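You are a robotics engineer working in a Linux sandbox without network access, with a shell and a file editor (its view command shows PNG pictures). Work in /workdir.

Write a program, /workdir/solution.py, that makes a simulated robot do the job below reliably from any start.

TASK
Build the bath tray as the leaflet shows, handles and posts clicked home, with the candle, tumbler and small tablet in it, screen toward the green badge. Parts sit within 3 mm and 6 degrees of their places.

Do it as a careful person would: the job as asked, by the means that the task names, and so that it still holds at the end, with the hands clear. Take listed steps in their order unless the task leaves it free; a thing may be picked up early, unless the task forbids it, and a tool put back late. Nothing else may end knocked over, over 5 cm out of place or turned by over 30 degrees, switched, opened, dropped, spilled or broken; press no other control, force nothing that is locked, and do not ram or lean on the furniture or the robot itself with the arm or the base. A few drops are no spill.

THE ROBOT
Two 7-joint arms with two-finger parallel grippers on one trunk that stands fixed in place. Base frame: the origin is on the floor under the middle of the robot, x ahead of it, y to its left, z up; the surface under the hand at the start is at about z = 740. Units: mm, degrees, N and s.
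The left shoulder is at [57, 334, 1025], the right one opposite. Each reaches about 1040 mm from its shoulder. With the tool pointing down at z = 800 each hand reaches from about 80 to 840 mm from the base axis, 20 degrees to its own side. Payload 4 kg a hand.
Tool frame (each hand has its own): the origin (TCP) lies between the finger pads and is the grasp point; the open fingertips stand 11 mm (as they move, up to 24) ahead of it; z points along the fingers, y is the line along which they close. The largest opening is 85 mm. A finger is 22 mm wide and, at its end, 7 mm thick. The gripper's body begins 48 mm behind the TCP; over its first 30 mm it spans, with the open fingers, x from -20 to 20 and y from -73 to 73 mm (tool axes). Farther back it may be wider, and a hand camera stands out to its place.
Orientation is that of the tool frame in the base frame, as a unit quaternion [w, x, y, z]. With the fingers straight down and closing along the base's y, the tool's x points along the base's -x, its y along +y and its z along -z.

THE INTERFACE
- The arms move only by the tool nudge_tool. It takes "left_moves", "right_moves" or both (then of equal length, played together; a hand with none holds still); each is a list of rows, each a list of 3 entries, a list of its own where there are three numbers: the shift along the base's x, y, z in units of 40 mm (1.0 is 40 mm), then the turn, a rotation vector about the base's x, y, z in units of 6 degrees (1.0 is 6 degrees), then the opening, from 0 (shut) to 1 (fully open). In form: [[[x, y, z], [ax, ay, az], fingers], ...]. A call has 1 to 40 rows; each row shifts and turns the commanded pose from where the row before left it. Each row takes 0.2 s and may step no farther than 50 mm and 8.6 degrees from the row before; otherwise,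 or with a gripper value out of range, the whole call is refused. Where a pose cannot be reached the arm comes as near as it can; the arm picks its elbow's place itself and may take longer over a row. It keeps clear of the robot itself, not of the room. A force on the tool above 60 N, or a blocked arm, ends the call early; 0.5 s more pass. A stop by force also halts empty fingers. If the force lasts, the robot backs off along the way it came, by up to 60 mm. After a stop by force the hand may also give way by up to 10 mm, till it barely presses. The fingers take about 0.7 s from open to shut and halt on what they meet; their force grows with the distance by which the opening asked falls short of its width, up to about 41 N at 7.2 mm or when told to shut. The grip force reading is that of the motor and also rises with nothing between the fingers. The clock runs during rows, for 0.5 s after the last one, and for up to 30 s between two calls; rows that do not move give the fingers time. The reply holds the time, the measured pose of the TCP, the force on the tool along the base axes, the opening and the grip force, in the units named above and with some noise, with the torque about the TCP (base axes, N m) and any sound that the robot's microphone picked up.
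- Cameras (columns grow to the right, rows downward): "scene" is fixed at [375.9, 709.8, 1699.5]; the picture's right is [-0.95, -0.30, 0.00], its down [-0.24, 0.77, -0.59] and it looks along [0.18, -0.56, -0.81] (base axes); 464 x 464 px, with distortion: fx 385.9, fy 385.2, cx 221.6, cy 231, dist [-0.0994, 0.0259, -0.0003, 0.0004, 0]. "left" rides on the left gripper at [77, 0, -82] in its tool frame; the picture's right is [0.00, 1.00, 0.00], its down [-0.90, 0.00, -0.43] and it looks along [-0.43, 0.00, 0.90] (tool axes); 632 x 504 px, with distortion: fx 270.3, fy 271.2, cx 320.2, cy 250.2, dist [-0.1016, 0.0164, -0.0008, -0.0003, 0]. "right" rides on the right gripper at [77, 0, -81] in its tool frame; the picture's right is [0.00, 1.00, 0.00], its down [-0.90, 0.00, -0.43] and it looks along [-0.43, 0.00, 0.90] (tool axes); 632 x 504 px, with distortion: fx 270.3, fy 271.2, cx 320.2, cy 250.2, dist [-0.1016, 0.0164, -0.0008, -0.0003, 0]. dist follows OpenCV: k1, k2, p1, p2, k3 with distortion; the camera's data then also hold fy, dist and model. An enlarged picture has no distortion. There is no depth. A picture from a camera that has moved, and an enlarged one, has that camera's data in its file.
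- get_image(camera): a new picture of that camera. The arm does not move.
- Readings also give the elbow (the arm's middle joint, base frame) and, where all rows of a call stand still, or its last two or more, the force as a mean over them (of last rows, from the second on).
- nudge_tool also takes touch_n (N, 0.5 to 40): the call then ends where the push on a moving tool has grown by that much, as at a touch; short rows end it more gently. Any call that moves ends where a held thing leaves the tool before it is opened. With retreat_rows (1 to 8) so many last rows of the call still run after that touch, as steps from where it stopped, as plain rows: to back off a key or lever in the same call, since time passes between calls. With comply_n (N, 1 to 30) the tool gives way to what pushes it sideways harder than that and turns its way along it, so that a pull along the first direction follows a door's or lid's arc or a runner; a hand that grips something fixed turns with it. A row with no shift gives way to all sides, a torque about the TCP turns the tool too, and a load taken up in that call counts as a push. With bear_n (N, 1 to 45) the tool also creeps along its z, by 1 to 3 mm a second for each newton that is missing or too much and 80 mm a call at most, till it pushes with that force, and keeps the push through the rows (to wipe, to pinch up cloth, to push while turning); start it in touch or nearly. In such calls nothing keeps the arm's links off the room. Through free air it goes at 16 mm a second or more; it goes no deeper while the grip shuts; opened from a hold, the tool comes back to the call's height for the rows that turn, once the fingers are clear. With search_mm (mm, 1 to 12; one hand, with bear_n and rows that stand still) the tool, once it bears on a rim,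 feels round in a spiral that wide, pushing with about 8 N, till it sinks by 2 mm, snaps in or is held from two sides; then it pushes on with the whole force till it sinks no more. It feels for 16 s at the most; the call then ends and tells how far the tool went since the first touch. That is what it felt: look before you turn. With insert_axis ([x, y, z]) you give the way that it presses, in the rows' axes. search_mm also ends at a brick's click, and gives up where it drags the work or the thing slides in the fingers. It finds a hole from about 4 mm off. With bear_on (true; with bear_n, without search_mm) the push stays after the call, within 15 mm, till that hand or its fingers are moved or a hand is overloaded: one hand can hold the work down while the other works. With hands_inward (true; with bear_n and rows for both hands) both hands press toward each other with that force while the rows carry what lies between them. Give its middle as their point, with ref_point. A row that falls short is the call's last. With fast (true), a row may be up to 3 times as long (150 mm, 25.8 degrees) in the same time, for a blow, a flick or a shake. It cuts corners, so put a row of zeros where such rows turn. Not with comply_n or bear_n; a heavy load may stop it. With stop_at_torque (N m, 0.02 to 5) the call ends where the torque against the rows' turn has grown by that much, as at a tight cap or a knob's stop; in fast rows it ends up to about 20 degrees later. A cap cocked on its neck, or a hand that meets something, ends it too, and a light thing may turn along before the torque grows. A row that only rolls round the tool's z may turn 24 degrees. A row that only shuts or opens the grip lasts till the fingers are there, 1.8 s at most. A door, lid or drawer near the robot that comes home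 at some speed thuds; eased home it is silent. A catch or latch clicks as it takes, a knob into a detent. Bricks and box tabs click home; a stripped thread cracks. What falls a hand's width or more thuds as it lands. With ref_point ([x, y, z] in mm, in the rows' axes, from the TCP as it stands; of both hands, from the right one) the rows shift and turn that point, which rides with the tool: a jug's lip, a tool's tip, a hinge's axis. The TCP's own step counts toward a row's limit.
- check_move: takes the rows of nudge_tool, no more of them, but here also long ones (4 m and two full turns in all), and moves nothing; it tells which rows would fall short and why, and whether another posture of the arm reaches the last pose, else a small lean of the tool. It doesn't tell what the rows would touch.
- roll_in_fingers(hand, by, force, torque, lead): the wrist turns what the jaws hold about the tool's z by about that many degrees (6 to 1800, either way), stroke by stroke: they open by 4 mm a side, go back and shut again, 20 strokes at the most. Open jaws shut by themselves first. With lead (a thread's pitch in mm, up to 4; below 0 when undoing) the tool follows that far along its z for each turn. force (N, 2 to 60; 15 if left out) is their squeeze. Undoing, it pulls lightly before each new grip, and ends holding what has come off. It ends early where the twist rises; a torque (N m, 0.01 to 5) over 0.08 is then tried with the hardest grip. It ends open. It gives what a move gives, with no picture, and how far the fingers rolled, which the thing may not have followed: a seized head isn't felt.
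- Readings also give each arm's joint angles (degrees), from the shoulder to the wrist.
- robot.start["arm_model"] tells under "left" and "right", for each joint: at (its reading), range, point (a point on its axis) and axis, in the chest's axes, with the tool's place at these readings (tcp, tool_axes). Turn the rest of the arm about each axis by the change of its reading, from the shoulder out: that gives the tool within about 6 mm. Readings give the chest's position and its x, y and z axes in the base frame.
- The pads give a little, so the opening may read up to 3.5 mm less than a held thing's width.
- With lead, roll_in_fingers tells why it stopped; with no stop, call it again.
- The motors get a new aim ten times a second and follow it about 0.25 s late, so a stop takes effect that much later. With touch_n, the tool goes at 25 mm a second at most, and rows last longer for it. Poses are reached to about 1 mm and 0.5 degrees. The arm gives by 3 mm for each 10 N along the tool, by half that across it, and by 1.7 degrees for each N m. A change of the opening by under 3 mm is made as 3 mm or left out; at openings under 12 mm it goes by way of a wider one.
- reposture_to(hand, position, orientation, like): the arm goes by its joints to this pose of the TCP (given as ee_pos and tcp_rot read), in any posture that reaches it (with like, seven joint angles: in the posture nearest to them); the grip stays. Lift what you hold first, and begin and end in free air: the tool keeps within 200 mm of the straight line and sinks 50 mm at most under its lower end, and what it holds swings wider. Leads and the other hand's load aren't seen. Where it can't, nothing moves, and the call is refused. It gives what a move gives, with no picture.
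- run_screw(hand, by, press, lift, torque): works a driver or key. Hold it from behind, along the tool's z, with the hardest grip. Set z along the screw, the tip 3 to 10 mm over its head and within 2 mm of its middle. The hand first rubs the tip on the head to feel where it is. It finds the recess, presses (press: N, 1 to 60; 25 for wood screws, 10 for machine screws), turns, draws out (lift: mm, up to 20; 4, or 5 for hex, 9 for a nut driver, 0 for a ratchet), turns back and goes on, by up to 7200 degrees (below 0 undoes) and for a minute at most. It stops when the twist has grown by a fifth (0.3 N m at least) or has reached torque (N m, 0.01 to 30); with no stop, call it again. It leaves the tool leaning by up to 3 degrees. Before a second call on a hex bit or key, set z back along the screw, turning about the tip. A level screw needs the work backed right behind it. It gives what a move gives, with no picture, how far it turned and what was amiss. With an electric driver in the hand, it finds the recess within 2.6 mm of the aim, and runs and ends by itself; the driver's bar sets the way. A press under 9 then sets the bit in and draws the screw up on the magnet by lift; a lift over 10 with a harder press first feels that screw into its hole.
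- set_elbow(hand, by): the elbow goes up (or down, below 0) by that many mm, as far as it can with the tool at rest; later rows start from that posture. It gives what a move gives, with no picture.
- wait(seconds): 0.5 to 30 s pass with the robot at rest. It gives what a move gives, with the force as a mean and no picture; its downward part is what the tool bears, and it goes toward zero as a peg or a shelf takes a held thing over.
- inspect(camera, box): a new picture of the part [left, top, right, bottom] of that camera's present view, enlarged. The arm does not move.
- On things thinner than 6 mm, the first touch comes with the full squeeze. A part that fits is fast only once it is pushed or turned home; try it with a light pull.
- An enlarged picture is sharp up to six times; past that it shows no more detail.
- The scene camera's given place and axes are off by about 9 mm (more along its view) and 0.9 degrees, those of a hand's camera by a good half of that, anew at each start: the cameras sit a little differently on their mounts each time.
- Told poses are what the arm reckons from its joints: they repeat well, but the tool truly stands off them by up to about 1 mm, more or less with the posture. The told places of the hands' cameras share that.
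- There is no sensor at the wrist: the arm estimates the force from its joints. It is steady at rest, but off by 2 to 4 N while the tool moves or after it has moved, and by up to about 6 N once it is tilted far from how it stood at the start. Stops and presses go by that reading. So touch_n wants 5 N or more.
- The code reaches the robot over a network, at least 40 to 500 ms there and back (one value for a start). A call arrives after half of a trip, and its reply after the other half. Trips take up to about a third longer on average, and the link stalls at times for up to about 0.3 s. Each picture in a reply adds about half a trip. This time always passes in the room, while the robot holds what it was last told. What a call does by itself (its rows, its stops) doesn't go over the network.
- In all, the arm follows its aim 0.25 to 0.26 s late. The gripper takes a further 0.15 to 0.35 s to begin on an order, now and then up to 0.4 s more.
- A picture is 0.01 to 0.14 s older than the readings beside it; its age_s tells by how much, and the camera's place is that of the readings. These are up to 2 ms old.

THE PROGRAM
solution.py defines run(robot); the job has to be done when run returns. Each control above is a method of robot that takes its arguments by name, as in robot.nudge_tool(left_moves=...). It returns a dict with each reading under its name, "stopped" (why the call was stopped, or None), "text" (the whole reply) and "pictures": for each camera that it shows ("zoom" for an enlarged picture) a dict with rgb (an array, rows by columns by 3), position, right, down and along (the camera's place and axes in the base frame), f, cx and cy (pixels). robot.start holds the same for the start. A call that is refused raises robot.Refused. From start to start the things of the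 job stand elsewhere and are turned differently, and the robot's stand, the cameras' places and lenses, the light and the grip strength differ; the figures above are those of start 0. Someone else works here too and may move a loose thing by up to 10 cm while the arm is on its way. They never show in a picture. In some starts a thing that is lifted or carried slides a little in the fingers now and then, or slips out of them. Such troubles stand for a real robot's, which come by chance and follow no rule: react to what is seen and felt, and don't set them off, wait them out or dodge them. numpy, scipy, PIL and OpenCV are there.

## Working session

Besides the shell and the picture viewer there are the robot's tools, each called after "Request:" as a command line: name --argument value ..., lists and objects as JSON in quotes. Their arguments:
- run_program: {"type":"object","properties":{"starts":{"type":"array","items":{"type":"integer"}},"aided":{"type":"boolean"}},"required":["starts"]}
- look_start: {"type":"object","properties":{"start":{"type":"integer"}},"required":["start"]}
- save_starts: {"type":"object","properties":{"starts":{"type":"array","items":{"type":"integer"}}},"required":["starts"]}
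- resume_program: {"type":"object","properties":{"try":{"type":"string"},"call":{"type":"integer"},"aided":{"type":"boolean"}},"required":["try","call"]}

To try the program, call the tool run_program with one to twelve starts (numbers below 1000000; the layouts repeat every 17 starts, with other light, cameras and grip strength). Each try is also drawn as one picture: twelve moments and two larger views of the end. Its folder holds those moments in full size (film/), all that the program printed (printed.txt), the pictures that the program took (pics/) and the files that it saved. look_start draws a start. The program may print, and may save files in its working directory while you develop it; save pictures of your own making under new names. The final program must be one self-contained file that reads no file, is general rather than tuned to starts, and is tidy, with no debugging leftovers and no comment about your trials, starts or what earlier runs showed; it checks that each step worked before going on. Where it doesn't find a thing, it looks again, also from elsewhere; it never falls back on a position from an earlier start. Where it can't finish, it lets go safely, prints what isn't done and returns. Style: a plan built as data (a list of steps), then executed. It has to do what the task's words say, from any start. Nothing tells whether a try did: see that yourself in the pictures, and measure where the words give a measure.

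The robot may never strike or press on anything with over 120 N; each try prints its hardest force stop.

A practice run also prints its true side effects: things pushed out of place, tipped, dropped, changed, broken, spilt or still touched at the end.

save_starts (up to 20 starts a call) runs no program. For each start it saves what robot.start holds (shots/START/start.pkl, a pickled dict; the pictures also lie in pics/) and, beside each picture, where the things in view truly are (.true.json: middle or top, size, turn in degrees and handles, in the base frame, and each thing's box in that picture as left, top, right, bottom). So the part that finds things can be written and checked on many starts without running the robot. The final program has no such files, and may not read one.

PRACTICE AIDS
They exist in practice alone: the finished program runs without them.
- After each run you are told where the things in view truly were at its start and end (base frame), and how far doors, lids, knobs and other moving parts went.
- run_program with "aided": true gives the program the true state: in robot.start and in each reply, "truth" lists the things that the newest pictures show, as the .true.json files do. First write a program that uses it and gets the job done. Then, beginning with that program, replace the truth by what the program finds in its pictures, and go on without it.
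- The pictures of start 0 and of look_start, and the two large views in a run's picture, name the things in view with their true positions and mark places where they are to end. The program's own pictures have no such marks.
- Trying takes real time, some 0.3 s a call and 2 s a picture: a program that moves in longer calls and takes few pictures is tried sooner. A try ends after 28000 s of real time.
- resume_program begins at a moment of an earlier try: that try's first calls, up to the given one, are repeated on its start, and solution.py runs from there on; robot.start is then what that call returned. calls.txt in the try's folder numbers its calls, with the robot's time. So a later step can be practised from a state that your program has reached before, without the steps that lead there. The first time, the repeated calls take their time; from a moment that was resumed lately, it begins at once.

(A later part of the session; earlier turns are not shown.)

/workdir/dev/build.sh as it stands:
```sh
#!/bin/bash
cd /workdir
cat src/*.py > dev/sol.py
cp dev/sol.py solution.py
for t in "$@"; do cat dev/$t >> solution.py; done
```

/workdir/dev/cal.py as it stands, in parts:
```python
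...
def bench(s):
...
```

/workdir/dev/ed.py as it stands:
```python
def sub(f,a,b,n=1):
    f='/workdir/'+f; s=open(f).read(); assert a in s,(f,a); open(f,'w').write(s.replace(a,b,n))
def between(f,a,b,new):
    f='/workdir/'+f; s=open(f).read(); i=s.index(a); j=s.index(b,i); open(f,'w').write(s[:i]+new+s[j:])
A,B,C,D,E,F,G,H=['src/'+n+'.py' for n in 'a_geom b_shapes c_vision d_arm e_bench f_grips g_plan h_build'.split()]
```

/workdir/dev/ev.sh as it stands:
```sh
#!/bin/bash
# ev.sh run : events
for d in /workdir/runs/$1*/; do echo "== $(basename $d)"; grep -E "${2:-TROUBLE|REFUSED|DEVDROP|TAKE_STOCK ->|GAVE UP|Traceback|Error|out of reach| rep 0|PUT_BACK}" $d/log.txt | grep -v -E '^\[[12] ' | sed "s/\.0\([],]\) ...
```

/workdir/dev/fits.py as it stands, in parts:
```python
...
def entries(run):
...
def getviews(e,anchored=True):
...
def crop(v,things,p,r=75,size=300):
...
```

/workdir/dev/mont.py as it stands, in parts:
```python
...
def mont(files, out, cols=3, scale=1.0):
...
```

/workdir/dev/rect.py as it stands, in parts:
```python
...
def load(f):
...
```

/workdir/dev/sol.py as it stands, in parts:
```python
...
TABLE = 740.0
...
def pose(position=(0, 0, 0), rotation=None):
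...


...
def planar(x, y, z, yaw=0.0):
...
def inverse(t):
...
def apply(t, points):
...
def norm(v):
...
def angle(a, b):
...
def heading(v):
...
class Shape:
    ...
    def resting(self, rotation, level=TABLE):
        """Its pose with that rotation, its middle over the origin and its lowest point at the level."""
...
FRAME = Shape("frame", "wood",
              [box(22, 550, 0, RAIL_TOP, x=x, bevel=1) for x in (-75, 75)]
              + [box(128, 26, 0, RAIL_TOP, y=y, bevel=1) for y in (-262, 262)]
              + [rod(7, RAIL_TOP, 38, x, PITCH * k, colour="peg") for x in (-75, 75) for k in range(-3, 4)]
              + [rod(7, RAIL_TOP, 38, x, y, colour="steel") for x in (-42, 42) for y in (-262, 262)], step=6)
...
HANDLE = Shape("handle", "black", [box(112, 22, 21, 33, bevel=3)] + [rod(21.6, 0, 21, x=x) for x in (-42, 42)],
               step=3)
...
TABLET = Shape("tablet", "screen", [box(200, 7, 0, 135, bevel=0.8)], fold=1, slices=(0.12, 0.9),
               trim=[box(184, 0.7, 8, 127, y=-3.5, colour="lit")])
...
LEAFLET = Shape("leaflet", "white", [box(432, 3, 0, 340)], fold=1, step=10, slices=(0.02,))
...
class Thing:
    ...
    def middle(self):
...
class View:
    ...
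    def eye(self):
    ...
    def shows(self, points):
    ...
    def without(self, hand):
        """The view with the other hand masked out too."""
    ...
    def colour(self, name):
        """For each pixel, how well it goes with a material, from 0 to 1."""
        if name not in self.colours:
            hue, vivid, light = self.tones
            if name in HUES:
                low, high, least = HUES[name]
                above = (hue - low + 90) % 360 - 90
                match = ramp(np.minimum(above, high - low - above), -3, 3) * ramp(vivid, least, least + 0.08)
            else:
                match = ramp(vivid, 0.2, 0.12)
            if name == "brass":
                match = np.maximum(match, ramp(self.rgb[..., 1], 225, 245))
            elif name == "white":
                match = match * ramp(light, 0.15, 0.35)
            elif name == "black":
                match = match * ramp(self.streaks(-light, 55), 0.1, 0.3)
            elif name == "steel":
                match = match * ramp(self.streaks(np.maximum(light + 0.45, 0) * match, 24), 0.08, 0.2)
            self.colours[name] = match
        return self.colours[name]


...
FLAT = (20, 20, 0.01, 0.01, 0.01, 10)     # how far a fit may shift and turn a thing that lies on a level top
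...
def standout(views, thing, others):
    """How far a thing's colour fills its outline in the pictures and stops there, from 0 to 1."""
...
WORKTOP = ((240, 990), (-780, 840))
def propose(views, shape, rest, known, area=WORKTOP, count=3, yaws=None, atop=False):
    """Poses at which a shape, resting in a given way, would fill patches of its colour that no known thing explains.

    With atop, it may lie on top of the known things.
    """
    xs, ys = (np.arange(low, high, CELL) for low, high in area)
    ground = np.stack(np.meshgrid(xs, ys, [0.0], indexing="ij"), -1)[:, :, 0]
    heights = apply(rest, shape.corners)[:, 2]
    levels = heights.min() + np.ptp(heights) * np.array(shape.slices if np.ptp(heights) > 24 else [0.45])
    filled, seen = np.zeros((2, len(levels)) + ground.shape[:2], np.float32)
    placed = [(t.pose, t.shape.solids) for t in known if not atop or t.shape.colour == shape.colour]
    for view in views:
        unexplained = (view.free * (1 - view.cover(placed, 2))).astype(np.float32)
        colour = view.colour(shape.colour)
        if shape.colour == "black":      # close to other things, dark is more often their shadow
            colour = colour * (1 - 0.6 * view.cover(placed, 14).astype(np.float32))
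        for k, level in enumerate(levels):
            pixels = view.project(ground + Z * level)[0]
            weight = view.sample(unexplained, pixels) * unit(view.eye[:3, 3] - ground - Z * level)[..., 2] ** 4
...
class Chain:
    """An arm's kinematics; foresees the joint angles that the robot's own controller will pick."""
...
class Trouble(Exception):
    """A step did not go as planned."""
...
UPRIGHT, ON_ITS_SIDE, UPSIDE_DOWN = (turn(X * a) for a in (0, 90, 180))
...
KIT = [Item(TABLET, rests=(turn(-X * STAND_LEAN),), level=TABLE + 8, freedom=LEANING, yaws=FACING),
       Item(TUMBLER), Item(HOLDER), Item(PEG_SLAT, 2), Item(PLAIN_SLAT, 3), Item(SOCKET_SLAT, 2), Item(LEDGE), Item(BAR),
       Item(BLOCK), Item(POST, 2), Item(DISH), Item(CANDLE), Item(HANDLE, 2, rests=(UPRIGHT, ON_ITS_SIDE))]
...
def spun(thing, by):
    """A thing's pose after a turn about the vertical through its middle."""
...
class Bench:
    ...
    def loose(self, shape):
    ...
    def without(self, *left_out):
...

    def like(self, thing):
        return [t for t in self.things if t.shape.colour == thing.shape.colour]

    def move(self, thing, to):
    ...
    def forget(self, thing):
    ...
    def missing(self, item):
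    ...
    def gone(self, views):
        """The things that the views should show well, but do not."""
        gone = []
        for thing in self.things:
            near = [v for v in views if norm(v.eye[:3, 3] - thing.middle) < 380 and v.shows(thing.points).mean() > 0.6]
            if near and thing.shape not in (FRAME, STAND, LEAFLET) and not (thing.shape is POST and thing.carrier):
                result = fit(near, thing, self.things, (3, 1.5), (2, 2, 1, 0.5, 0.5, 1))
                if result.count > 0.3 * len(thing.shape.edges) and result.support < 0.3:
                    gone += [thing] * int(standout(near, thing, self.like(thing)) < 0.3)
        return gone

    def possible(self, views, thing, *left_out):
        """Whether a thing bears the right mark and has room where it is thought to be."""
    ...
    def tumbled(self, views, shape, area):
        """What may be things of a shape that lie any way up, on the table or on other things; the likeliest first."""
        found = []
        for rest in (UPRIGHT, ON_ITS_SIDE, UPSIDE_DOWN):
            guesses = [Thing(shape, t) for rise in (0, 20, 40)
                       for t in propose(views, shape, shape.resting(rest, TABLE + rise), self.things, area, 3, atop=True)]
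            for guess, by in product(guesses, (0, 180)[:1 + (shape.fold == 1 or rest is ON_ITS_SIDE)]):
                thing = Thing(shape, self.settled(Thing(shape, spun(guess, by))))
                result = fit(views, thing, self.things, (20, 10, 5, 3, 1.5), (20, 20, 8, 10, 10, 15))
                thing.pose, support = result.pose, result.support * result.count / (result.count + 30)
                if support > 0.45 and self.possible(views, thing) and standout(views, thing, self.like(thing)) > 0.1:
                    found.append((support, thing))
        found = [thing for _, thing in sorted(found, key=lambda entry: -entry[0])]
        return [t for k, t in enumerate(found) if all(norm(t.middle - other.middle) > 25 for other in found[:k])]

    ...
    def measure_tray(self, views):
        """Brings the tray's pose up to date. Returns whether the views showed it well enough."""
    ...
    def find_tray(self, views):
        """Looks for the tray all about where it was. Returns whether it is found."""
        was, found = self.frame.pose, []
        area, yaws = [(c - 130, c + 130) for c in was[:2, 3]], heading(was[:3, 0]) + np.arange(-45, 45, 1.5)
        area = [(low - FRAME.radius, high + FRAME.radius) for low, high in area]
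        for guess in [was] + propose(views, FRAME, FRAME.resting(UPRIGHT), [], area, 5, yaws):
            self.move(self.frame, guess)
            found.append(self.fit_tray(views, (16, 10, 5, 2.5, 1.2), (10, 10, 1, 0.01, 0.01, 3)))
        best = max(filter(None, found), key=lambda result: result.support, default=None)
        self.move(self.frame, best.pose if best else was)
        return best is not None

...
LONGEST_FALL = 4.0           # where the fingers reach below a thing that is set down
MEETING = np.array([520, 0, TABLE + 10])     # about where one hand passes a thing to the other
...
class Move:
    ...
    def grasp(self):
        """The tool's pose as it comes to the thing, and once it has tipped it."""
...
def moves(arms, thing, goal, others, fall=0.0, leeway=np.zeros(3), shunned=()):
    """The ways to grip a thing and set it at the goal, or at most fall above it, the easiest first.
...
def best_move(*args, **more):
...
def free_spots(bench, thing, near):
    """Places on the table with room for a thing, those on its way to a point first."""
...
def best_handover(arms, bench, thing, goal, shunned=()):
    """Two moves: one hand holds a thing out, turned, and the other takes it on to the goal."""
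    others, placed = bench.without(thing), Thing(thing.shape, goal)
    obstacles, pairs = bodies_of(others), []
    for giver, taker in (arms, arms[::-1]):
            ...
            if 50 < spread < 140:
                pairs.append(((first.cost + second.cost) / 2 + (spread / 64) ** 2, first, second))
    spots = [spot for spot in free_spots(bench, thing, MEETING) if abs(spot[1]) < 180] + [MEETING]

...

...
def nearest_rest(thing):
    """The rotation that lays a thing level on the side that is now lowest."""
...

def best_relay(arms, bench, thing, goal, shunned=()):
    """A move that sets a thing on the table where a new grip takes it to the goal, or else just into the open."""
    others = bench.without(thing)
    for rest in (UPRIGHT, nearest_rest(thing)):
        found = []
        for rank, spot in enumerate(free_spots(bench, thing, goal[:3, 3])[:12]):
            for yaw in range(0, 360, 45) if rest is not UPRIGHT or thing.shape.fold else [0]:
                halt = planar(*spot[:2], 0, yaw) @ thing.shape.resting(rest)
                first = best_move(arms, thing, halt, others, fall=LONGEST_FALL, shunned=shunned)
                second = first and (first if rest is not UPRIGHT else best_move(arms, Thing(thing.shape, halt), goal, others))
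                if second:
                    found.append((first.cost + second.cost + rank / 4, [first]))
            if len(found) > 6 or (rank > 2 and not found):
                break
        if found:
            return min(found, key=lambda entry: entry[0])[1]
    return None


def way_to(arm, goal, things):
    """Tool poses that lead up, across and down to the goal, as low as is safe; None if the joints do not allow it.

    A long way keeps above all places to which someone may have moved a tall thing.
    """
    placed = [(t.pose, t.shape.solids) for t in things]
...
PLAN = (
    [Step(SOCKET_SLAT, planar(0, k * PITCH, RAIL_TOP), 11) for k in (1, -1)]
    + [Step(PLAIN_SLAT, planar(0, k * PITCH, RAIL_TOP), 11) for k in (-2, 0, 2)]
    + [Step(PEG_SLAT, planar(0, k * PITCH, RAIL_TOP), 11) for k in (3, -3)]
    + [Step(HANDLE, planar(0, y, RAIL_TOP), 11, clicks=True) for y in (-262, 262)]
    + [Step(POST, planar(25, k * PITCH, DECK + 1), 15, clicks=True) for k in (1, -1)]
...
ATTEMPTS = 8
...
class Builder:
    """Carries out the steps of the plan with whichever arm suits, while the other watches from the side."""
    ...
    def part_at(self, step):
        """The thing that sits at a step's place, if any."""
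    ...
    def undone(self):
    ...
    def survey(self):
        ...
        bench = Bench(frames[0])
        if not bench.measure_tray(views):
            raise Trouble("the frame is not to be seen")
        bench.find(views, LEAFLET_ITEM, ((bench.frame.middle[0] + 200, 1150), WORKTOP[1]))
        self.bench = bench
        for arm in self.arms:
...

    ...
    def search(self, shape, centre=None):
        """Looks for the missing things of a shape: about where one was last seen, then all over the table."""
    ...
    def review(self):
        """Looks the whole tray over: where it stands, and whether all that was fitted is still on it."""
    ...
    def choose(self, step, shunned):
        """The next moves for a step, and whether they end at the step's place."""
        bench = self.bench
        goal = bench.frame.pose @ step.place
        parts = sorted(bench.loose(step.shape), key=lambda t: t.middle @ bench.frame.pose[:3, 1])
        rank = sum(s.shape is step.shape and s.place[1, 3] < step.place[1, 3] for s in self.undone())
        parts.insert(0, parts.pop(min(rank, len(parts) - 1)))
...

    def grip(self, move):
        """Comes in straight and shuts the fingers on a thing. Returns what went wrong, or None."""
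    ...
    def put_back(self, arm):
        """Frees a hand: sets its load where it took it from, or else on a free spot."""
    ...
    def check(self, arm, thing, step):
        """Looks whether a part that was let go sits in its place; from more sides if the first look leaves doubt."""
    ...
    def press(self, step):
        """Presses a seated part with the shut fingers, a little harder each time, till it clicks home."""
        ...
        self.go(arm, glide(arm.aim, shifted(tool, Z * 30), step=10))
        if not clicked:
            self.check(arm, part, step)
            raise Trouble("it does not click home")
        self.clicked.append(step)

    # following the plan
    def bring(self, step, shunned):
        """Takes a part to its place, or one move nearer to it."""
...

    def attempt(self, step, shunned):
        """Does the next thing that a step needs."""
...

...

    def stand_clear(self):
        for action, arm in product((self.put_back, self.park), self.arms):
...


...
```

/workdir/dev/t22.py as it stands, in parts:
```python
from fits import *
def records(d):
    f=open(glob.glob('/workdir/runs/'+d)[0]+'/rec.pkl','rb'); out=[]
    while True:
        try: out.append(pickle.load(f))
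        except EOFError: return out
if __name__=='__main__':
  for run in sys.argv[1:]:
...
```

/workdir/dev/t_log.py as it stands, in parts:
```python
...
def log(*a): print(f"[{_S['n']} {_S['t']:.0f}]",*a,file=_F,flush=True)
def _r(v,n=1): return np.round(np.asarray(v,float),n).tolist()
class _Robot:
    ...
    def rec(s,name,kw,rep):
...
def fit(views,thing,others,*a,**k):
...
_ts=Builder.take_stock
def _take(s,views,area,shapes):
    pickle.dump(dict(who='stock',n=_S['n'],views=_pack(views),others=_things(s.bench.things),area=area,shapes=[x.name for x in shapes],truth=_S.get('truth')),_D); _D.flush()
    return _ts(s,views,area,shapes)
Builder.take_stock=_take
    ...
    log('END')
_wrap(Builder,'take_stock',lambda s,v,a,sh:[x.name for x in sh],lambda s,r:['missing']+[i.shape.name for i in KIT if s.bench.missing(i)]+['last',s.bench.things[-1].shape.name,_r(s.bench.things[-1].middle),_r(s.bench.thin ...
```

```bash
cd /workdir/dev; cat > e3.py <<'E'
from ed import *
sub(E,'''    def like(self, thing):
        return [t for t in self.things if t.shape.colour == thing.shape.colour]
''','''    def like(self, shape):
        """The things that show a shape's colour."""
        return [t for t in self.things if t.shape.colour == shape.colour or t.shape in (LEAFLET, TABLET)]
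''')
sub(E,"standout(near, thing, self.like(thing))","standout(near, thing, self.like(thing.shape))")
sub(E,"standout(views, thing, self.like(thing))","standout(views, thing, self.like(shape))")
sub(E,"shape.resting(rest, TABLE + rise), self.things, area, 3, atop=True)","shape.resting(rest, TABLE + rise), self.like(shape), area, 3, atop=True)")
sub(C,"for t in known if not atop or t.shape.colour == shape.colour]","for t in known]")
sub(E,'''        area, yaws = [(c - 130, c + 130) for c in was[:2, 3]], heading(was[:3, 0]) + np.arange(-45, 45, 1.5)
        area = [(low - FRAME.radius, high + FRAME.radius) for low, high in area]
''','''        area, yaws = [(c - 420, c + 420) for c in was[:2, 3]], heading(was[:3, 0]) + np.arange(-45, 45, 1.5)
''')
sub(H,'''            if not bench.measure_tray(views):
                raise Trouble("the tray cannot be made out")
''','''            if not bench.measure_tray(views):
                self.lost.append(bench.frame)
                raise Trouble("the tray is no longer where it was")
''')
between(H,'    def attempt(self','    def stand_clear','''    def recover(self):
        """Frees the hands and finds again what was lost."""
        for arm in self.arms:
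            if arm.load:
                self.put_back(arm)
        while self.lost:
            thing = self.lost.pop()
            if thing.shape is FRAME:
                self.review()
            else:
                self.search(thing.shape, thing.middle)

    def attempt(self, step, shunned):
        """Does the next thing that a step needs."""
        self.recover()
        if step not in self.undone()[:1]:
            return
        if not self.part_at(step):
            self.bring(step, shunned)
        if self.part_at(step) and step in self.undone():
            self.press(step)
        if not self.undone():
            self.review()
            self.recover()

    def build(self):
        """Works at the first step that is not done, again and again, till none is left."""
        attempts, shunned, why = dict.fromkeys(PLAN, 0), {step: [] for step in PLAN}, ""
        while self.undone():
            step = self.undone()[0]
            attempts[step] += 1
            if attempts[step] > ATTEMPTS:
                raise Trouble(f"{step}: {why}")
            try:
                self.attempt(step, shunned[step])
            except self.troubles as trouble:
                why = trouble

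''')
sub(H,'''        if not clicked:
            self.check(arm, part, step)
            raise Trouble("it does not click home")
        self.clicked.append(step)
''','''        if not clicked:
            self.check(arm, part, step)
            raise Trouble("it does not click home")
        self.clicked.append(step)
''')
s=open('t_log.py').read()
s=s.replace("def _take(s,views,area,shapes):","def _take(s,views,area):").replace("shapes=[x.name for x in shapes]","shapes=[i.shape.name for i in KIT if s.bench.missing(i)]").replace("return _ts(s,views,area,shapes)","return _ts(s,views,area)")
s=s.replace("lambda s,v,a,sh:[x.name for x in sh],","None,")
s=s.replace("+['last',s.bench.things[-1].shape.name,_r(s.bench.things[-1].middle),_r(s.bench.things[-1].pose[:3,2],2)]","")
s+='''_ex=Builder.examine
def _exa(s,t):
    z=t.pose[:3,:3].copy(); _ex(s,t); log('EXAMINED',t.shape.name,'kept' if t in s.bench.things else 'DROPPED',_r(t.middle,0),'tilt',round(angle(t.pose[:3,2],Z)),'flip',_r(np.diag(z.T@t.pose[:3,:3]),0))
Builder.examine=_exa
_lo=Builder.lose
def _lose(s,*ts):
    if ts: log('LOSE',traceback.extract_stack(limit=2)[0].name,[(t.shape.name,*_r(t.middle,0)) for t in ts])
    _lo(s,*ts)
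Builder.lose=_lose
'''
open('t_log.py','w').write(s)
E
python3 e3.py && sed -i 's/TROUBLE|REFUSED/TROUBLE|EXAMINED|LOSE [^g]|REFUSED/; s/|TAKE_STOCK ->//' ev.sh && ./build.sh t_log.py && python3 -c "import sol" && cat all13.sh && (time bash all13.sh) 2>&1 | tail -40 | cut -c1-220
```

```text
export OMP_NUM_THREADS=1 OPENBLAS_NUM_THREADS=1
(python3 t13.py 0 1 2 3 4 5 6 7 > o1.txt 2>&1 & python3 t13.py 8 9 10 11 12 13 14 15 16 > o2.txt 2>&1; wait); cat o1.txt o2.txt
0 16s sla:rg6.5 han:lx-42@[520.  12. 823.]45/45>>x0p0 han:r15x-42@[517. -11. 830.]45/45>>x0p0 tab:r2t16
1 9s sla:r7x-20 han:l8x42@[522.  12. 830.]45/45>>x0p8 han:rx-42g6.5@[520. -12. 848.]45/45>>x0p0 bar:r11t11 tab:rt16
2 20s han:lx42@[520.  12. 823.]45/45>>x0p0 han:r30x42@[520. -13. 844.]41/41>>x0p15 tab:r7t22
3 15s sla:lx60 han:r23x42@[520. -12. 834.]45/45>>x0p0 han:l30x-42@[520.  13. 844.]41/41>>x0p15 bar:r7t7 tab:r7t22
4 16s han:rx-42@[520. -12. 823.]45/45>>x0p0 han:r15x-42@[516. -11. 823.]47/47>>x0p15 led:r7t7 tab:r2t16
5 13s sla:r30x25 sla:l7x60 han:l7x42f11>FAIL han:r15x42@[520. -12. 830.]45/45>>x0p0 tab:l18t22
6 10s sla:r15x25 han:lx-42@[522.  12. 827.]45/45>>x0p8 han:r15x-42@[517. -11. 830.]45/45>>x0p0 tab:r7t22
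7 9s han:r15x-42@[509.  -8. 845.]41/41>>x0p30 tab:r7t22
8 11s han:lx42@[520.  12. 823.]45/45>>x0p0 han:r15x-42@[517. -11. 830.]45/45>>x0p0 bar:r7g2.5 tab:r7t22
9 11s sla:r8x-40 han:lx-42@[522.  12. 827.]45/45>>x0p8 han:rx-42@[517. -11. 823.]45/45>>x0p0 pos:rg6.5 led:r39t11x-60 tab:r2t16
10 4s han:l22x42@[522.  12. 838.]44/44>>x0p8 han:FAIL led:rx20g2.5 tab:r1t16
11 14s han:lx-42@[522.  12. 827.]45/45>>x0p8 han:l45x-42@[517.  12. 850.]40/40>>x0p15 tab:r1t16
12 14s sla:l10t6 han:r38x42@[517. -12. 847.]40/40>>x0p15 tab:l11t22
13 11s han:lx42@[520.  12. 823.]45/45>>x0p0 han:rx-42@[517. -11. 823.]45/45>>x0p0 bar:r7t7 tab:r1t16
14 15s han:l8x42@[522.  12. 830.]45/45>>x0p8 han:r8x-42@[515. -11. 848.]45/45>>x0p8 tab:r1t16

real	1m49.228s
user	2m51.300s
sys	0m0.822s
```

```bash
cd /workdir/dev; cat t13.py; tail -3 o2.txt | cut -c1-200
```

```text
from cal import *
class FA:
    def __init__(s,st,h): s.chain=Chain(st,h); s.side=h; s.sign=s.chain.sign
for s in map(int,sys.argv[1:]):
    if not os.path.exists(f'bench_{s}.pkl'): continue
    B=bench(s); st=pickle.load(open(f'/workdir/shots/{s}/start.pkl','rb')); arms=[FA(st,h) for h in ('left','right')]
    B.outline=cv2.convexHull(np.vstack([B.outline[:,0]]+[t.middle[:2] for t in B.things if t.shape is not LEAFLET]).astype(np.float32))
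    out=[]; t0=time.time()
    def d(m):
        tl=angle(m.grasp()[1][:3,2],-Z); tp=angle(m.tip[:3,2],Z)
        return f"{m.arm.side[0]}"+(f"{tl:.0f}" if tl>1 else '')+(f"t{tp:.0f}" if tp else '')+(f"x{m.site.point[0]}" if m.site.point[0] else '')+(f"g{m.gap}" if m.gap<10 else '')
    for step in PLAN:
        goal=B.frame.pose@step.place; lee=B.frame.pose[:3,0]*55*(step.lean>0); tag=step.shape.name.split()[-1][:3]+':'
        for _ in range(2):
            ms=[m for m in (best_move(arms,t,goal,B.without(t),leeway=lee) for t in B.loose(step.shape)) if m]
            if ms: m=min(ms,key=lambda m:m.cost+norm(m.thing.middle-goal[:3,3])/200); tag+=d(m); m.thing.pose=goal; m.thing.carrier=B.frame; break
            t=min(B.loose(step.shape),key=lambda t:norm(t.middle-goal[:3,3]),default=None); m=t and best_handover(arms,B,t,goal)
            if m: tag+=d(m[0])+f'@{m[0].goal[:3,3].round()}'+'/'.join(f'{angle((m[0].goal@k.grip)[:3,2],-Z):.0f}' for k in m)+f'>>x{m[1].site.point[0]}p{angle(m[1].grip[:3,2],-Z):.0f}'; t.pose=goal; t.carrier=B.frame; break
            m=t and best_relay(arms,B,t,goal); m=m and m[0]
            if not m: tag+='FAIL'; break
            tag+=d(m)+f'f{m.goal[2,3]-740:.0f}>'; t.pose=m.goal.copy(); t.pose[2,3]=740
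        if len(tag)>7: out.append(tag)
    print(s,f'{time.time()-t0:.0f}s',' '.join(out),flush=True)
12 14s sla:l10t6 han:r38x42@[517. -12. 847.]40/40>>x0p15 tab:l11t22
13 11s han:lx42@[520.  12. 823.]45/45>>x0p0 han:rx-42@[517. -11. 823.]45/45>>x0p0 bar:r7t7 tab:r1t16
14 15s han:l8x42@[522.  12. 830.]45/45>>x0p8 han:r8x-42@[515. -11. 848.]45/45>>x0p8 tab:r1t16
```

```bash
cd /workdir/dev; sed -i 's/^    out=\[\]; t0=time.time()/    for a in arms: a.chain.midline=B.frame.middle[1]\n    out=[]; t0=time.time()/' t13.py; python3 t13.py 5 12 1 | cut -c1-200; ./build.sh t_log.py
```

```text
5 14s sla:r30x25 sla:r30x40@[520.  -1. 846.]26/26>>x0p22 han:l15x42f11>FAIL han:r15x42@[520. -12. 830.]45/45>>x0p0 tab:l18t22
12 13s han:r38x42@[517. -12. 847.]40/40>>x0p15 tab:l11t22
1 9s han:l8x42@[522.  12. 830.]45/45>>x0p8 han:rx-42g6.5@[520. -12. 848.]45/45>>x0p0 bar:r11t11 tab:rt16
```

```bash
cd /workdir/dev; cat > t29.py <<'E'
from cal import *
import sol
class FA:
    def __init__(s,st,h): s.chain=Chain(st,h); s.side=h; s.sign=s.chain.sign
s=5;B=bench(s); st=pickle.load(open(f'/workdir/shots/{s}/start.pkl','rb')); arms=[FA(st,h) for h in ('left','right')]
for a in arms: a.chain.midline=B.frame.middle[1]
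print([(t.shape.name,*t.middle.round().astype(int).tolist(),round(heading(t.pose[:3,0]))) for t in B.things])
for t in B.things[:]:
    if 'slat' in t.shape.name: B.things.remove(t)
t=max(B.loose(HANDLE),key=lambda t:t.middle[1]); goal=B.frame.pose@PLAN[8].place
for lane in (640,660,700,900):
    sol.LANE=(-300,lane)
    print(lane,[(m.site.point[0],round(angle(m.grasp()[1][:3,2],-Z)),round((m.grasp()[1]@[0,0,-310,1])[1]-160)) for m in moves(arms[:1],t,t.pose,B.without(t))],best_handover(arms,B,t,goal) is not None)
E
python3 t29.py
```

```text
[('frame', 536, 160, 759, 178), ('leaflet', 932, 345, 883, -92), ('tablet', 777, 22, 816, -83), ('tablet stand', 789, 24, 775, -83), ('tumbler', 686, 99, 784, 0), ('tumbler holder', 377, 90, 754, 0), ('peg slat', 367, -347, 751, 80), ('peg slat', 466, 552, 751, 88), ('plain slat', 394, 572, 747, 94), ('plain slat', 477, -258, 747, 91), ('plain slat', 710, 552, 747, 71), ('socket slat', 880, -213, 755, -113), ('socket slat', 558, 607, 755, 70), ('grooved ledge', 625, -346, 750, 96), ('back bar', 754, -248, 747, 62), ('post block', 698, 247, 751, 91), ('post', 698, 277, 794, 91), ('post', 699, 217, 794, 91), ('votive dish', 358, 271, 753, 0), ('candle', 730, 348, 763, 0), ('handle', 375, -99, 751, 111), ('handle', 328, 515, 751, 94)]
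640 [(42, 22, 522), (42, 15, 481), (42, 22, 522), (42, 15, 481), (42, 30, 562), (-42, 30, 478), (-42, 22, 438), (-42, 30, 478), (42, 7, 439), (-42, 22, 438), (42, 7, 439), (42, 30, 562), (-42, 15, 398), (42, 37, 598), (-42, 37, 514), (-42, 15, 398), (-42, 37, 514), (-42, 7, 355), (-42, 7, 355), (42, 37, 598), (-42, 45, 547), (42, 45, 630), (-42, 45, 79), (-42, 38, 112), (-42, 38, 112)] True
660 [(42, 22, 522), (42, 15, 481), (42, 22, 522), (42, 15, 481), (42, 30, 562), (-42, 30, 478), (-42, 22, 438), (-42, 30, 478), (42, 7, 439), (-42, 22, 438), (42, 7, 439), (42, 30, 562), (-42, 15, 398), (42, 37, 598), (-42, 37, 514), (-42, 15, 398), (-42, 37, 514), (-42, 7, 355), (-42, 7, 355), (42, 37, 598), (-42, 45, 547), (42, 45, 630), (-42, 45, 79), (-42, 38, 112), (-42, 38, 112)] True
700 [(42, 22, 522), (42, 15, 481), (42, 22, 522), (42, 15, 481), (42, 30, 562), (-42, 30, 478), (-42, 22, 438), (-42, 30, 478), (42, 7, 439), (-42, 22, 438), (42, 7, 439), (42, 30, 562), (-42, 15, 398), (42, 37, 598), (-42, 37, 514), (-42, 15, 398), (-42, 37, 514), (-42, 7, 355), (-42, 7, 355), (42, 37, 598), (-42, 45, 547), (42, 45, 630), (-42, 45, 79), (-42, 38, 112), (-42, 38, 112)] True
900 [(42, 22, 522), (42, 15, 481), (42, 22, 522), (42, 15, 481), (42, 30, 562), (-42, 30, 478), (-42, 22, 438), (-42, 30, 478), (42, 7, 439), (-42, 22, 438), (42, 7, 439), (42, 30, 562), (-42, 15, 398), (42, 37, 598), (-42, 37, 514), (-42, 15, 398), (-42, 37, 514), (-42, 7, 355), (-42, 7, 355), (42, 37, 598), (-42, 45, 547), (42, 45, 630), (-42, 45, 79), (-42, 38, 112), (-42, 38, 112)] True
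```

```bash
cd /workdir/dev; cat > e4.py <<'E'
from ed import *
between(F,'def best_relay','def way_to','''def best_relay(arms, bench, thing, goal, shunned=()):
    """A move that sets a thing on the table: upright where a new grip takes it to the goal, or else as it lies,
    where the other hand gets at it, or else just into the open."""
    others, spots = bench.without(thing), free_spots(bench, thing, MEETING)[:12]
    ways_on = ((UPRIGHT, lambda arm, placed: best_move(arms, placed, goal, others)),
               (nearest_rest(thing), lambda arm, placed: best_move(set(arms) - {arm}, placed, placed.pose, others)),
               (nearest_rest(thing), lambda arm, placed: best_move([arm], placed, placed.pose, others)))
    for rest, way_on in ways_on:
        found = []
        for rank, spot in enumerate(spots):
            for yaw in range(0, 360, 45) if rest is not UPRIGHT or thing.shape.fold else [0]:
                halt = planar(*spot[:2], 0, yaw) @ thing.shape.resting(rest)
                first = best_move(arms, thing, halt, others, fall=LONGEST_FALL, shunned=shunned)
                second = first and way_on(first.arm, Thing(thing.shape, halt))
                if second:
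                    found.append((first.cost + second.cost + rank / 4, [first]))
            if len(found) > 6 or (rank > 3 and not found):
                break
        if found:
            return min(found, key=lambda entry: entry[0])[1]
    return None


''')
sub(H,'''        parts = sorted(bench.loose(step.shape), key=lambda t: t.middle @ bench.frame.pose[:3, 1])
''','''        def side(part):      # one that has to be turned up changes hands
            return apply(inverse(bench.frame.pose), part.middle)[1] * (1 if part.pose[2, 2] > 0.7 else -1)

        parts = sorted(bench.loose(step.shape), key=side)
''')
sub(H,'''        goal = bench.frame.pose @ step.place
        def side''','''        goal = bench.frame.pose @ step.place

        def side''')
E
python3 e4.py; ./build.sh t_log.py; cat > t13.py <<'E'
from cal import *
class FA:
    def __init__(s,st,h): s.chain=Chain(st,h); s.side=h; s.sign=s.chain.sign
for s in map(int,sys.argv[1:]):
    if not os.path.exists(f'bench_{s}.pkl'): continue
    B=bench(s); st=pickle.load(open(f'/workdir/shots/{s}/start.pkl','rb')); arms=[FA(st,h) for h in ('left','right')]
    B.outline=cv2.convexHull(np.vstack([B.outline[:,0]]+[t.middle[:2] for t in B.things if t.shape is not LEAFLET]).astype(np.float32))
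    if B.frame.pose[0,0]<0: B.frame.pose=spun(B.frame,180)
    for a in arms: a.chain.midline=B.frame.middle[1]
    U=Builder.__new__(Builder); U.arms=arms; U.bench=B; U.clicked=list(PLAN)
    out=[]; t0=time.time()
    def d(m):
        tl=angle(m.grasp()[1][:3,2],-Z); tp=angle(m.tip[:3,2],Z)
        return f"{m.arm.side[0]}"+(f"{tl:.0f}" if tl>1 else '')+(f"t{tp:.0f}" if tp else '')+(f"x{m.site.point[0]}" if m.site.point[0] else '')+(f"g{m.gap}" if m.gap<10 else '')
    for step in PLAN:
        tag=step.shape.name.split()[-1][:3]+':'
        for _ in range(3):
            try: legs,final=U.choose(step,[])
            except (Trouble,IndexError) as e: tag+='FAIL'; break
            t=legs[0].thing; tag+=d(legs[0])+(f'>>p{angle(legs[1].grip[:3,2],-Z):.0f}' if len(legs)>1 else '')
            t.pose=legs[-1].goal
            if final: t.carrier=B.frame; break
            tag+='>'
        if len(tag)>7: out.append(tag)
    print(s,f'{time.time()-t0:.0f}s',' '.join(out),flush=True)
E
bash all13.sh | cut -c1-160
```

```text
0 9s sla:rg6.5 han:l15x42>>p8 han:r22x-42>>p0 tab:r2t16
1 14s han:l23x42>>p8 han:lx42>>p15 bar:r11t11 tab:rt16
2 17s han:l15x42>>p0 han:r30x42g6.5>>p15 tab:r7t22
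3 27s han:rx42>>p8 han:rx-42>>p0 tab:r7t16
4 9s han:l22x-42>>p8 han:l15x42>>p30 led:r7t7 tab:r2t16
5 12s sla:r30x25 han:l22x42>>p8 han:r23x42>>p8 tab:l18t22
6 9s sla:r15x25 han:r15x-42>>p15 han:r15x-42>>p0 tab:r7t22
7 4s han:l23x42>>p8 tab:r7t22
8 15s han:l22x-42>>p0 han:l15x42>>p45 bar:r7g2.5 tab:r7t22
9 9s han:l15x42>>p0 han:lx42>>p23 pos:rg6.5 led:r39t11x-60 tab:r2t16
10 4s han:l22x42>>p8 han:FAIL led:rx20g2.5 tab:r1t16
11 15s han:rx42>>p22 han:lx42>>p23 tab:r1t16
12 6s han:r8x42>>p0 tab:l11t22
13 8s han:l30x42>>p15 han:l7x42>>p30 bar:r7t7 tab:r1t16
14 9s han:l22x42g6.5>>p8 han:lx42g6.5>>p30 tab:r1t16
```

```bash
cd /workdir/dev; python3 - <<'E'
from ed import *
sub(F,"((first.cost + second.cost) / 2 + (spread / 64) ** 2, first, second)","(first.cost / 2 + second.cost + (spread / 64) ** 2, first, second)")
E
./build.sh t_log.py; bash all13.sh | cut -c1-160 | grep -o -E '^[0-9]+|han:[^ ]*' | tr '\n' ' '
```

```text
0 han:l15x42>>p8 han:r22x-42>>p0 1 han:l23x42>>p8 han:lx42>>p15 2 han:l15x42>>p0 han:r30x-42>>p0 3 han:rx42>>p8 han:rx-42>>p0 4 han:l22x-42>>p8 han:r22x-42>>p8 5 han:l22x42>>p0 han:r23x42>>p0 6 han:r15x-42>>p15 han:r15x-42>>p0 7 han:l23x42>>p8 8 han:l22x-42>>p0 han:l15x42>>p38 9 han:l15x42>>p0 han:r15x-42>>p0 10 han:l22x42>>p0 han:FAIL 11 han:l30x42>>p8 han:lx42>>p23 12 han:r8x42>>p0 13 han:l22x42>>p0 han:r30x-42>>p0 14 han:l22x42g6.5>>p8 han:r22x-42>>p8 
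```

Request:
run_program --starts '[200,201,202,203,204,205,206,207,208,209,210,211]'

```text
start 200: the simulator could not run this start; take another

start 201: the simulator could not run this start; take another

start 202: the simulator could not run this start; take another

start 203: the simulator could not run this start; take another

start 204: the simulator could not run this start; take another

start 205: the simulator could not run this start; take another

start 206: the simulator could not run this start; take another

start 207: the simulator could not run this start; take another

start 208: the simulator could not run this start; take another

start 209: the simulator could not run this start; take another

start 210: the simulator could not run this start; take another

start 211: the simulator could not run this start; take another
```

```bash
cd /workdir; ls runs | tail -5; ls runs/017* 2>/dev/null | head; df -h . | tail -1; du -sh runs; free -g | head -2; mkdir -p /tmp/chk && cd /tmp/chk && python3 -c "
import runpy; m=runpy.run_path('/workdir/solution.py'); print('loads', callable(m['run']))"
```

```text
017_start207
017_start208
017_start209
017_start210
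017_start211
runs/017_start200:
fits.pkl
log.txt
pics
printed.txt
rec.pkl
solution.py

runs/017_start201:
fits.pkl
/dev/vda        252G  2.4G   79G   3% /
1006M	runs
               total        used        free      shared  buff/cache   available
Mem:               3           0           3           0           0           3
loads True
```

```bash
cd /workdir; for d in runs/017*; do echo "$d $(wc -l < $d/log.txt) $(ls $d/pics | wc -l) $(stat -c %y $d/log.txt | cut -c12-19) | $(tail -1 $d/log.txt | cut -c1-150) | $(head -c 200 $d/printed.txt)"; done; cat runs/017_start200/log.txt | cut -c1-200 | tail -20
```

```text
runs/017_start200 16 30 16:07:59 | [28 77]   . r nud 14  [539.6, -500.3, 1040.2] F [-2.0, 1.0, -2.0] w 85.2   | 
runs/017_start201 16 30 16:07:53 | [28 68]   . r nud 14  [540.3, -500.3, 1039.7] F [-1.0, -0.0, -1.0] w 85.3   | 
runs/017_start202 17 30 16:39:03 | [28 67] TAKE_STOCK -> ['missing'] | 
runs/017_start203 17 30 16:39:09 | [28 69] TAKE_STOCK -> ['missing', 'handle'] | 
runs/017_start204 17 30 16:38:36 | [28 74] TAKE_STOCK -> ['missing'] | 
runs/017_start205 17 30 16:39:01 | [28 70] TAKE_STOCK -> ['missing'] | 
runs/017_start206 17 30 16:37:49 | [28 69] TAKE_STOCK -> ['missing'] | 
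runs/017_start207 17 30 16:38:34 | [28 67] TAKE_STOCK -> ['missing'] | 
runs/017_start208 17 30 16:39:05 | [28 69] TAKE_STOCK -> ['missing'] | 
runs/017_start209 17 30 16:38:09 | [28 72] TAKE_STOCK -> ['missing'] | 
runs/017_start210 17 30 16:38:56 | [28 75] TAKE_STOCK -> ['missing'] | 
runs/017_start211 17 30 16:39:10 | [28 75] TAKE_STOCK -> ['missing'] | 
[1 12]   . l rep 0  [540.3, 499.9, 1039.7] F [0.0, -0.0, 0.0] w 85.2  
[2 24]   . r rep 0  [539.9, -499.9, 1039.6] F [-1.0, 0.0, 0.0] w 85.2  
[3 25]   . l nud 2  [540.1, 499.9, 1039.8] F [0.0, -0.0, -1.0] w 85.2  
[5 29]   . l nud 15  [600.5, 499.8, 1040.0] F [-0.0, 1.0, 0.0] w 85.2  
[7 33]   . l nud 15  [539.6, 500.1, 1039.8] F [-0.0, 0.0, 1.0] w 85.2  
[9 38]   . l nud 14  [540.1, 150.0, 1039.8] F [-0.0, -0.0, -1.0] w 85.2  
[11 42]   . l nud 15  [599.7, 149.8, 1039.6] F [-0.0, 0.0, -0.0] w 85.2  
[13 46]   . l nud 15  [539.3, 150.7, 1040.0] F [-1.0, -0.0, -0.0] w 85.2  
[15 50]   . l nud 14  [540.0, 499.8, 1039.5] F [0.0, -0.0, 0.0] w 85.2  
[16 52]   . r nud 2  [539.9, -499.8, 1039.8] F [-2.0, 1.0, -1.0] w 85.2  
[18 56]   . r nud 15  [600.2, -499.7, 1039.5] F [-3.0, -0.0, 0.0] w 85.2  
[20 60]   . r nud 15  [540.1, -499.5, 1040.0] F [-0.0, -0.0, -2.0] w 85.2  
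[22 65]   . r nud 14  [539.6, -150.4, 1039.6] F [-0.0, -2.0, -1.0] w 85.2  
[24 69]   . r nud 15  [600.1, -150.4, 1039.8] F [-2.0, 0.0, -1.0] w 85.2  
[26 73]   . r nud 15  [539.9, -150.1, 1040.1] F [0.0, 1.0, 0.0] w 85.2  
[28 77]   . r nud 14  [539.6, -500.3, 1040.2] F [-2.0, 1.0, -2.0] w 85.2  
```

```bash
cd /workdir; free -m | head -3; (dmesg 2>&1 | grep -i -E 'oom|killed process' | tail -4 | cut -c1-220); ps aux --sort=-rss | head -4 | cut -c1-160; ls dev | tr '\n' ' '; grep -l Replay dev/*.py
```

```text
               total        used        free      shared  buff/cache   available
Mem:            3984         353        3586          13         266        3630
Swap:              0           0           0
USER       PID %CPU %MEM    VSZ   RSS TTY      STAT START   TIME COMMAND
root         1  0.3  0.3  65800 13500 ?        S<Ll 10:00   1:29 /process_api --firecracker-init --addr 0.0.0.0:2024 --max-ws-buffer-size 32768 --block-local-co
agent     6616  0.0  0.1   7112  4176 ?        R    16:47   0:00 ps aux --sort=-rss
all11.sh all13.sh base.py bench_0.pkl bench_1.pkl bench_10.pkl bench_11.pkl bench_12.pkl bench_13.pkl bench_14.pkl bench_2.pkl bench_3.pkl bench_4.pkl bench_5.pkl bench_6.pkl bench_7.pkl bench_8.pkl bench_9.pkl build.sh cal.py cal_3.pkl cal_35.pkl cal_51.pkl cal_53.pkl cal_55.pkl cal_56.pkl cal_57.pkl cal_58.pkl cal_60.pkl cal_61.pkl cal_62.pkl cal_63.pkl cal_64.pkl cal_65.pkl cal_8.pkl data.py e1.py e2.py e3.py e4.py ed.py ev.sh fits.py kin.py m.png m2.png m51.py mont.py o1.txt o2.txt rec.py rect.py sec.sh sol.py t1.py t10.py t11.py t12.py t13.py t2.py t20.py t21.py t22.py t23.py t24.py t25.py t26.py t27.py t28.py t29.py t3.py t4.py t5.py t6.py t7.py t8.py t9.py t_drop.py t_log.py t_measure.py t_survey.py vz.py dev/t_log.py
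```

```bash
cd /workdir/dev; cat > replay.py <<'E'
from fits import *
class Done(Exception): pass
class Replay:
    class Refused(Exception): pass
    def __init__(s,run):
        d=glob.glob(f'/workdir/runs/{run}')[0]; s.f=open(d+'/rec.pkl','rb'); s.d=d
        s.files=sorted((f for f in glob.glob(d+'/pics/*.png') if not os.path.basename(f).startswith('000')),key=lambda f:int(os.path.basename(f).split('_')[0]))
        s.start=pickle.load(s.f)[2]
        for k,p in s.start['pictures'].items(): p['rgb']=cv2.imread(f'{d}/pics/000_{k}.png')[:,:,::-1]
    def __getattr__(s,name):
        def call(**kw):
            try: n,k,rep=pickle.load(s.f)
            except EOFError: raise Done()
            if n!=name: raise Done(f'{n} != {name}')
            for p in rep['pictures'].values(): p['rgb']=cv2.imread(s.files.pop(0))[:,:,::-1]
            return rep
        return call
def survey(run):
    U=Builder(Replay(run)); U.face_badge=lambda:None; U.survey(); return U
E
cat > t30.py <<'E'
from replay import *
import resource,time
m=lambda:resource.getrusage(0).ru_maxrss//1024
print('base',m())
for n in('propose','calibrate','fit'):
    def w(old,n=n):
        def f(*a,**k):
            b=m(); r=old(*a,**k)
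            if m()>b+8: print(n,b,m())
            return r
        return f
    setattr(sol,n,w(getattr(sol,n)))
t0=time.time(); c0=time.process_time(); U=survey('017_start203'); print('end',m(),time.time()-t0,time.process_time()-c0)
E
python3 t30.py
```

```text
base 92
propose 185 380
propose 380 391
propose 391 410
propose 412 432
end 432 35.71450471878052 44.894699267
```

```bash
cd /workdir/dev; python3 - <<'E'
from ed import *
sub(C,"            self.colours[name] = match\n","            self.colours = dict([*self.colours.items()][-1:] + [(name, match.astype(np.float32))])\n")
E
./build.sh t_log.py; cat > t30.py <<'E'
from replay import *
import resource,time,json
m=lambda:resource.getrusage(0).ru_maxrss//1024
run=sys.argv[1]; t0=time.time(); U=survey(run); print('end',m(),time.time()-t0)
e=entries(run)[0]; vs=getviews(e); B=U.bench
print([(r(t.middle,0),r(t.pose[2,:3],1)) for t in B.loose(HANDLE)])
for t in B.loose(HANDLE): B.forget(t)
ims=[]
for rest in (UPRIGHT,ON_ITS_SIDE):
    for g in propose(vs,HANDLE,HANDLE.resting(rest),B.things,WORKTOP,7):
        for by in (0,180)[:1+(rest is ON_ITS_SIDE)]:
            f=fit(vs,Thing(HANDLE,spun(Thing(HANDLE,g),by)),B.things,(14,3,1.5),FLAT); t=Thing(HANDLE,f.pose)
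            so=standout(vs,t,B.things); print(rest is UPRIGHT,r(t.middle,0),round(f.support,2),round(so,2),B.possible(vs,t))
            if f.support*so>0.15:
                v=sorted([v for v in vs if v.shows(t.points).mean()>.7],key=lambda v:norm(v.eye[:3,3]-t.middle))[:2]; ims+=[crop(x,[t],t.middle,90,230) for x in v]
mont(ims,'m.png',6)
E
python3 t30.py 017_start203
```

```text
end 365 34.262359857559204Traceback (most recent call last):
  File "/workdir/dev/t30.py", line 5, in <module>
    e=entries(run)[0]; vs=getviews(e); B=U.bench
                          ~~~~~~~~^^^
  File "/workdir/dev/fits.py", line 22, in getviews
    v=View(dict(p['pic'],rgb=cv2.imread(picfile(e['dir'],p['call']))[:,:,::-1]),c,p['width'],p['tool'])
                                        ~~~~~~~^^^^^^^^^^^^^^^^^^^^
  File "/workdir/dev/fits.py", line 13, in picfile
    calls=[int(l.split()[0]) for l in open(d+'/calls.txt') if l.split()[-1] in('get_image','inspect')]
                                      ~~~~^^^^^^^^^^^^^^^^
FileNotFoundError: [Errno 2] No such file or directory: '/workdir/runs/017_start203/calls.txt'
```

```bash
cd /workdir/dev; python3 - <<'E'
s=open('fits.py').read()
s=s.replace("""        calls=[int(l.split()[0]) for l in open(d+'/calls.txt') if l.split()[-1] in('get_image','inspect')]
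""","""        calls=[k for k,x in enumerate(records(d)) if x[0] in('get_image','inspect')]
""").replace("_idx={}","""def records(d):
    f=open(d+'/rec.pkl','rb')
    while True:
        try: yield pickle.load(f)
        except EOFError: return
_idx={}""")
open('fits.py','w').write(s)
E
python3 t30.py 017_start203
```

```text
end 365 35.67292356491089Traceback (most recent call last):
  File "/workdir/dev/t30.py", line 5, in <module>
    e=entries(run)[0]; vs=getviews(e); B=U.bench
                          ~~~~~~~~^^^
  File "/workdir/dev/fits.py", line 27, in getviews
    v=View(dict(p['pic'],rgb=cv2.imread(picfile(e['dir'],p['call']))[:,:,::-1]),c,p['width'],p['tool'])
                                        ~~~~~~~^^^^^^^^^^^^^^^^^^^^
  File "/workdir/dev/fits.py", line 22, in picfile
    return _idx[d][call]
           ~~~~~~~^^^^^^
KeyError: 28
```

```bash
cd /workdir/dev; cat > t30.py <<'E'
from replay import *
import resource,time,json
m=lambda:resource.getrusage(0).ru_maxrss//1024
_ts=Builder.take_stock
def ts(s,v,a): global vs; vs=v; _ts(s,v,a)
Builder.take_stock=ts
run=sys.argv[1]; t0=time.time(); U=survey(run); print('end',m(),time.time()-t0)
B=U.bench
print([(r(t.middle,0),r(t.pose[2,:3],1)) for t in B.loose(HANDLE)])
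for t in B.loose(HANDLE): B.forget(t)
ims=[]
for rest in (UPRIGHT,ON_ITS_SIDE):
    for g in propose(vs,HANDLE,HANDLE.resting(rest),B.things,WORKTOP,7):
        for by in (0,180)[:1+(rest is ON_ITS_SIDE)]:
            f=fit(vs,Thing(HANDLE,spun(Thing(HANDLE,g),by)),B.things,(14,3,1.5),FLAT); t=Thing(HANDLE,f.pose)
            so=standout(vs,t,B.things)
            if f.support*so>0.1:
                print(rest is UPRIGHT,r(t.middle,0),round(f.support,2),round(so,2),B.possible(vs,t))
                v=sorted([v for v in vs if v.shows(t.points).mean()>.7],key=lambda v:norm(v.eye[:3,3]-t.middle))[:2]; ims+=[crop(x,[t],t.middle,90,230) for x in v]
mont(ims,'m.png',6)
E
python3 t30.py 017_start203
```

```text
end 365 40.27504634857178
[([335.0, 163.0, 751.0], [0.0, 1.0, 0.0])]
True [369.0, -135.0, 757.0] 0.29 0.54 True
True [363.0, 160.0, 757.0] 0.28 0.51 True
True [892.0, 762.0, 756.0] 0.54 0.47 True
False [335.0, 163.0, 751.0] 0.68 0.55 True
False [368.0, -133.0, 751.0] 0.39 0.64 True
False [369.0, -133.0, 751.0] 0.37 0.3 True
False [897.0, 759.0, 751.0] 0.41 0.42 True
False [337.0, -131.0, 751.0] 0.46 0.38 True
```

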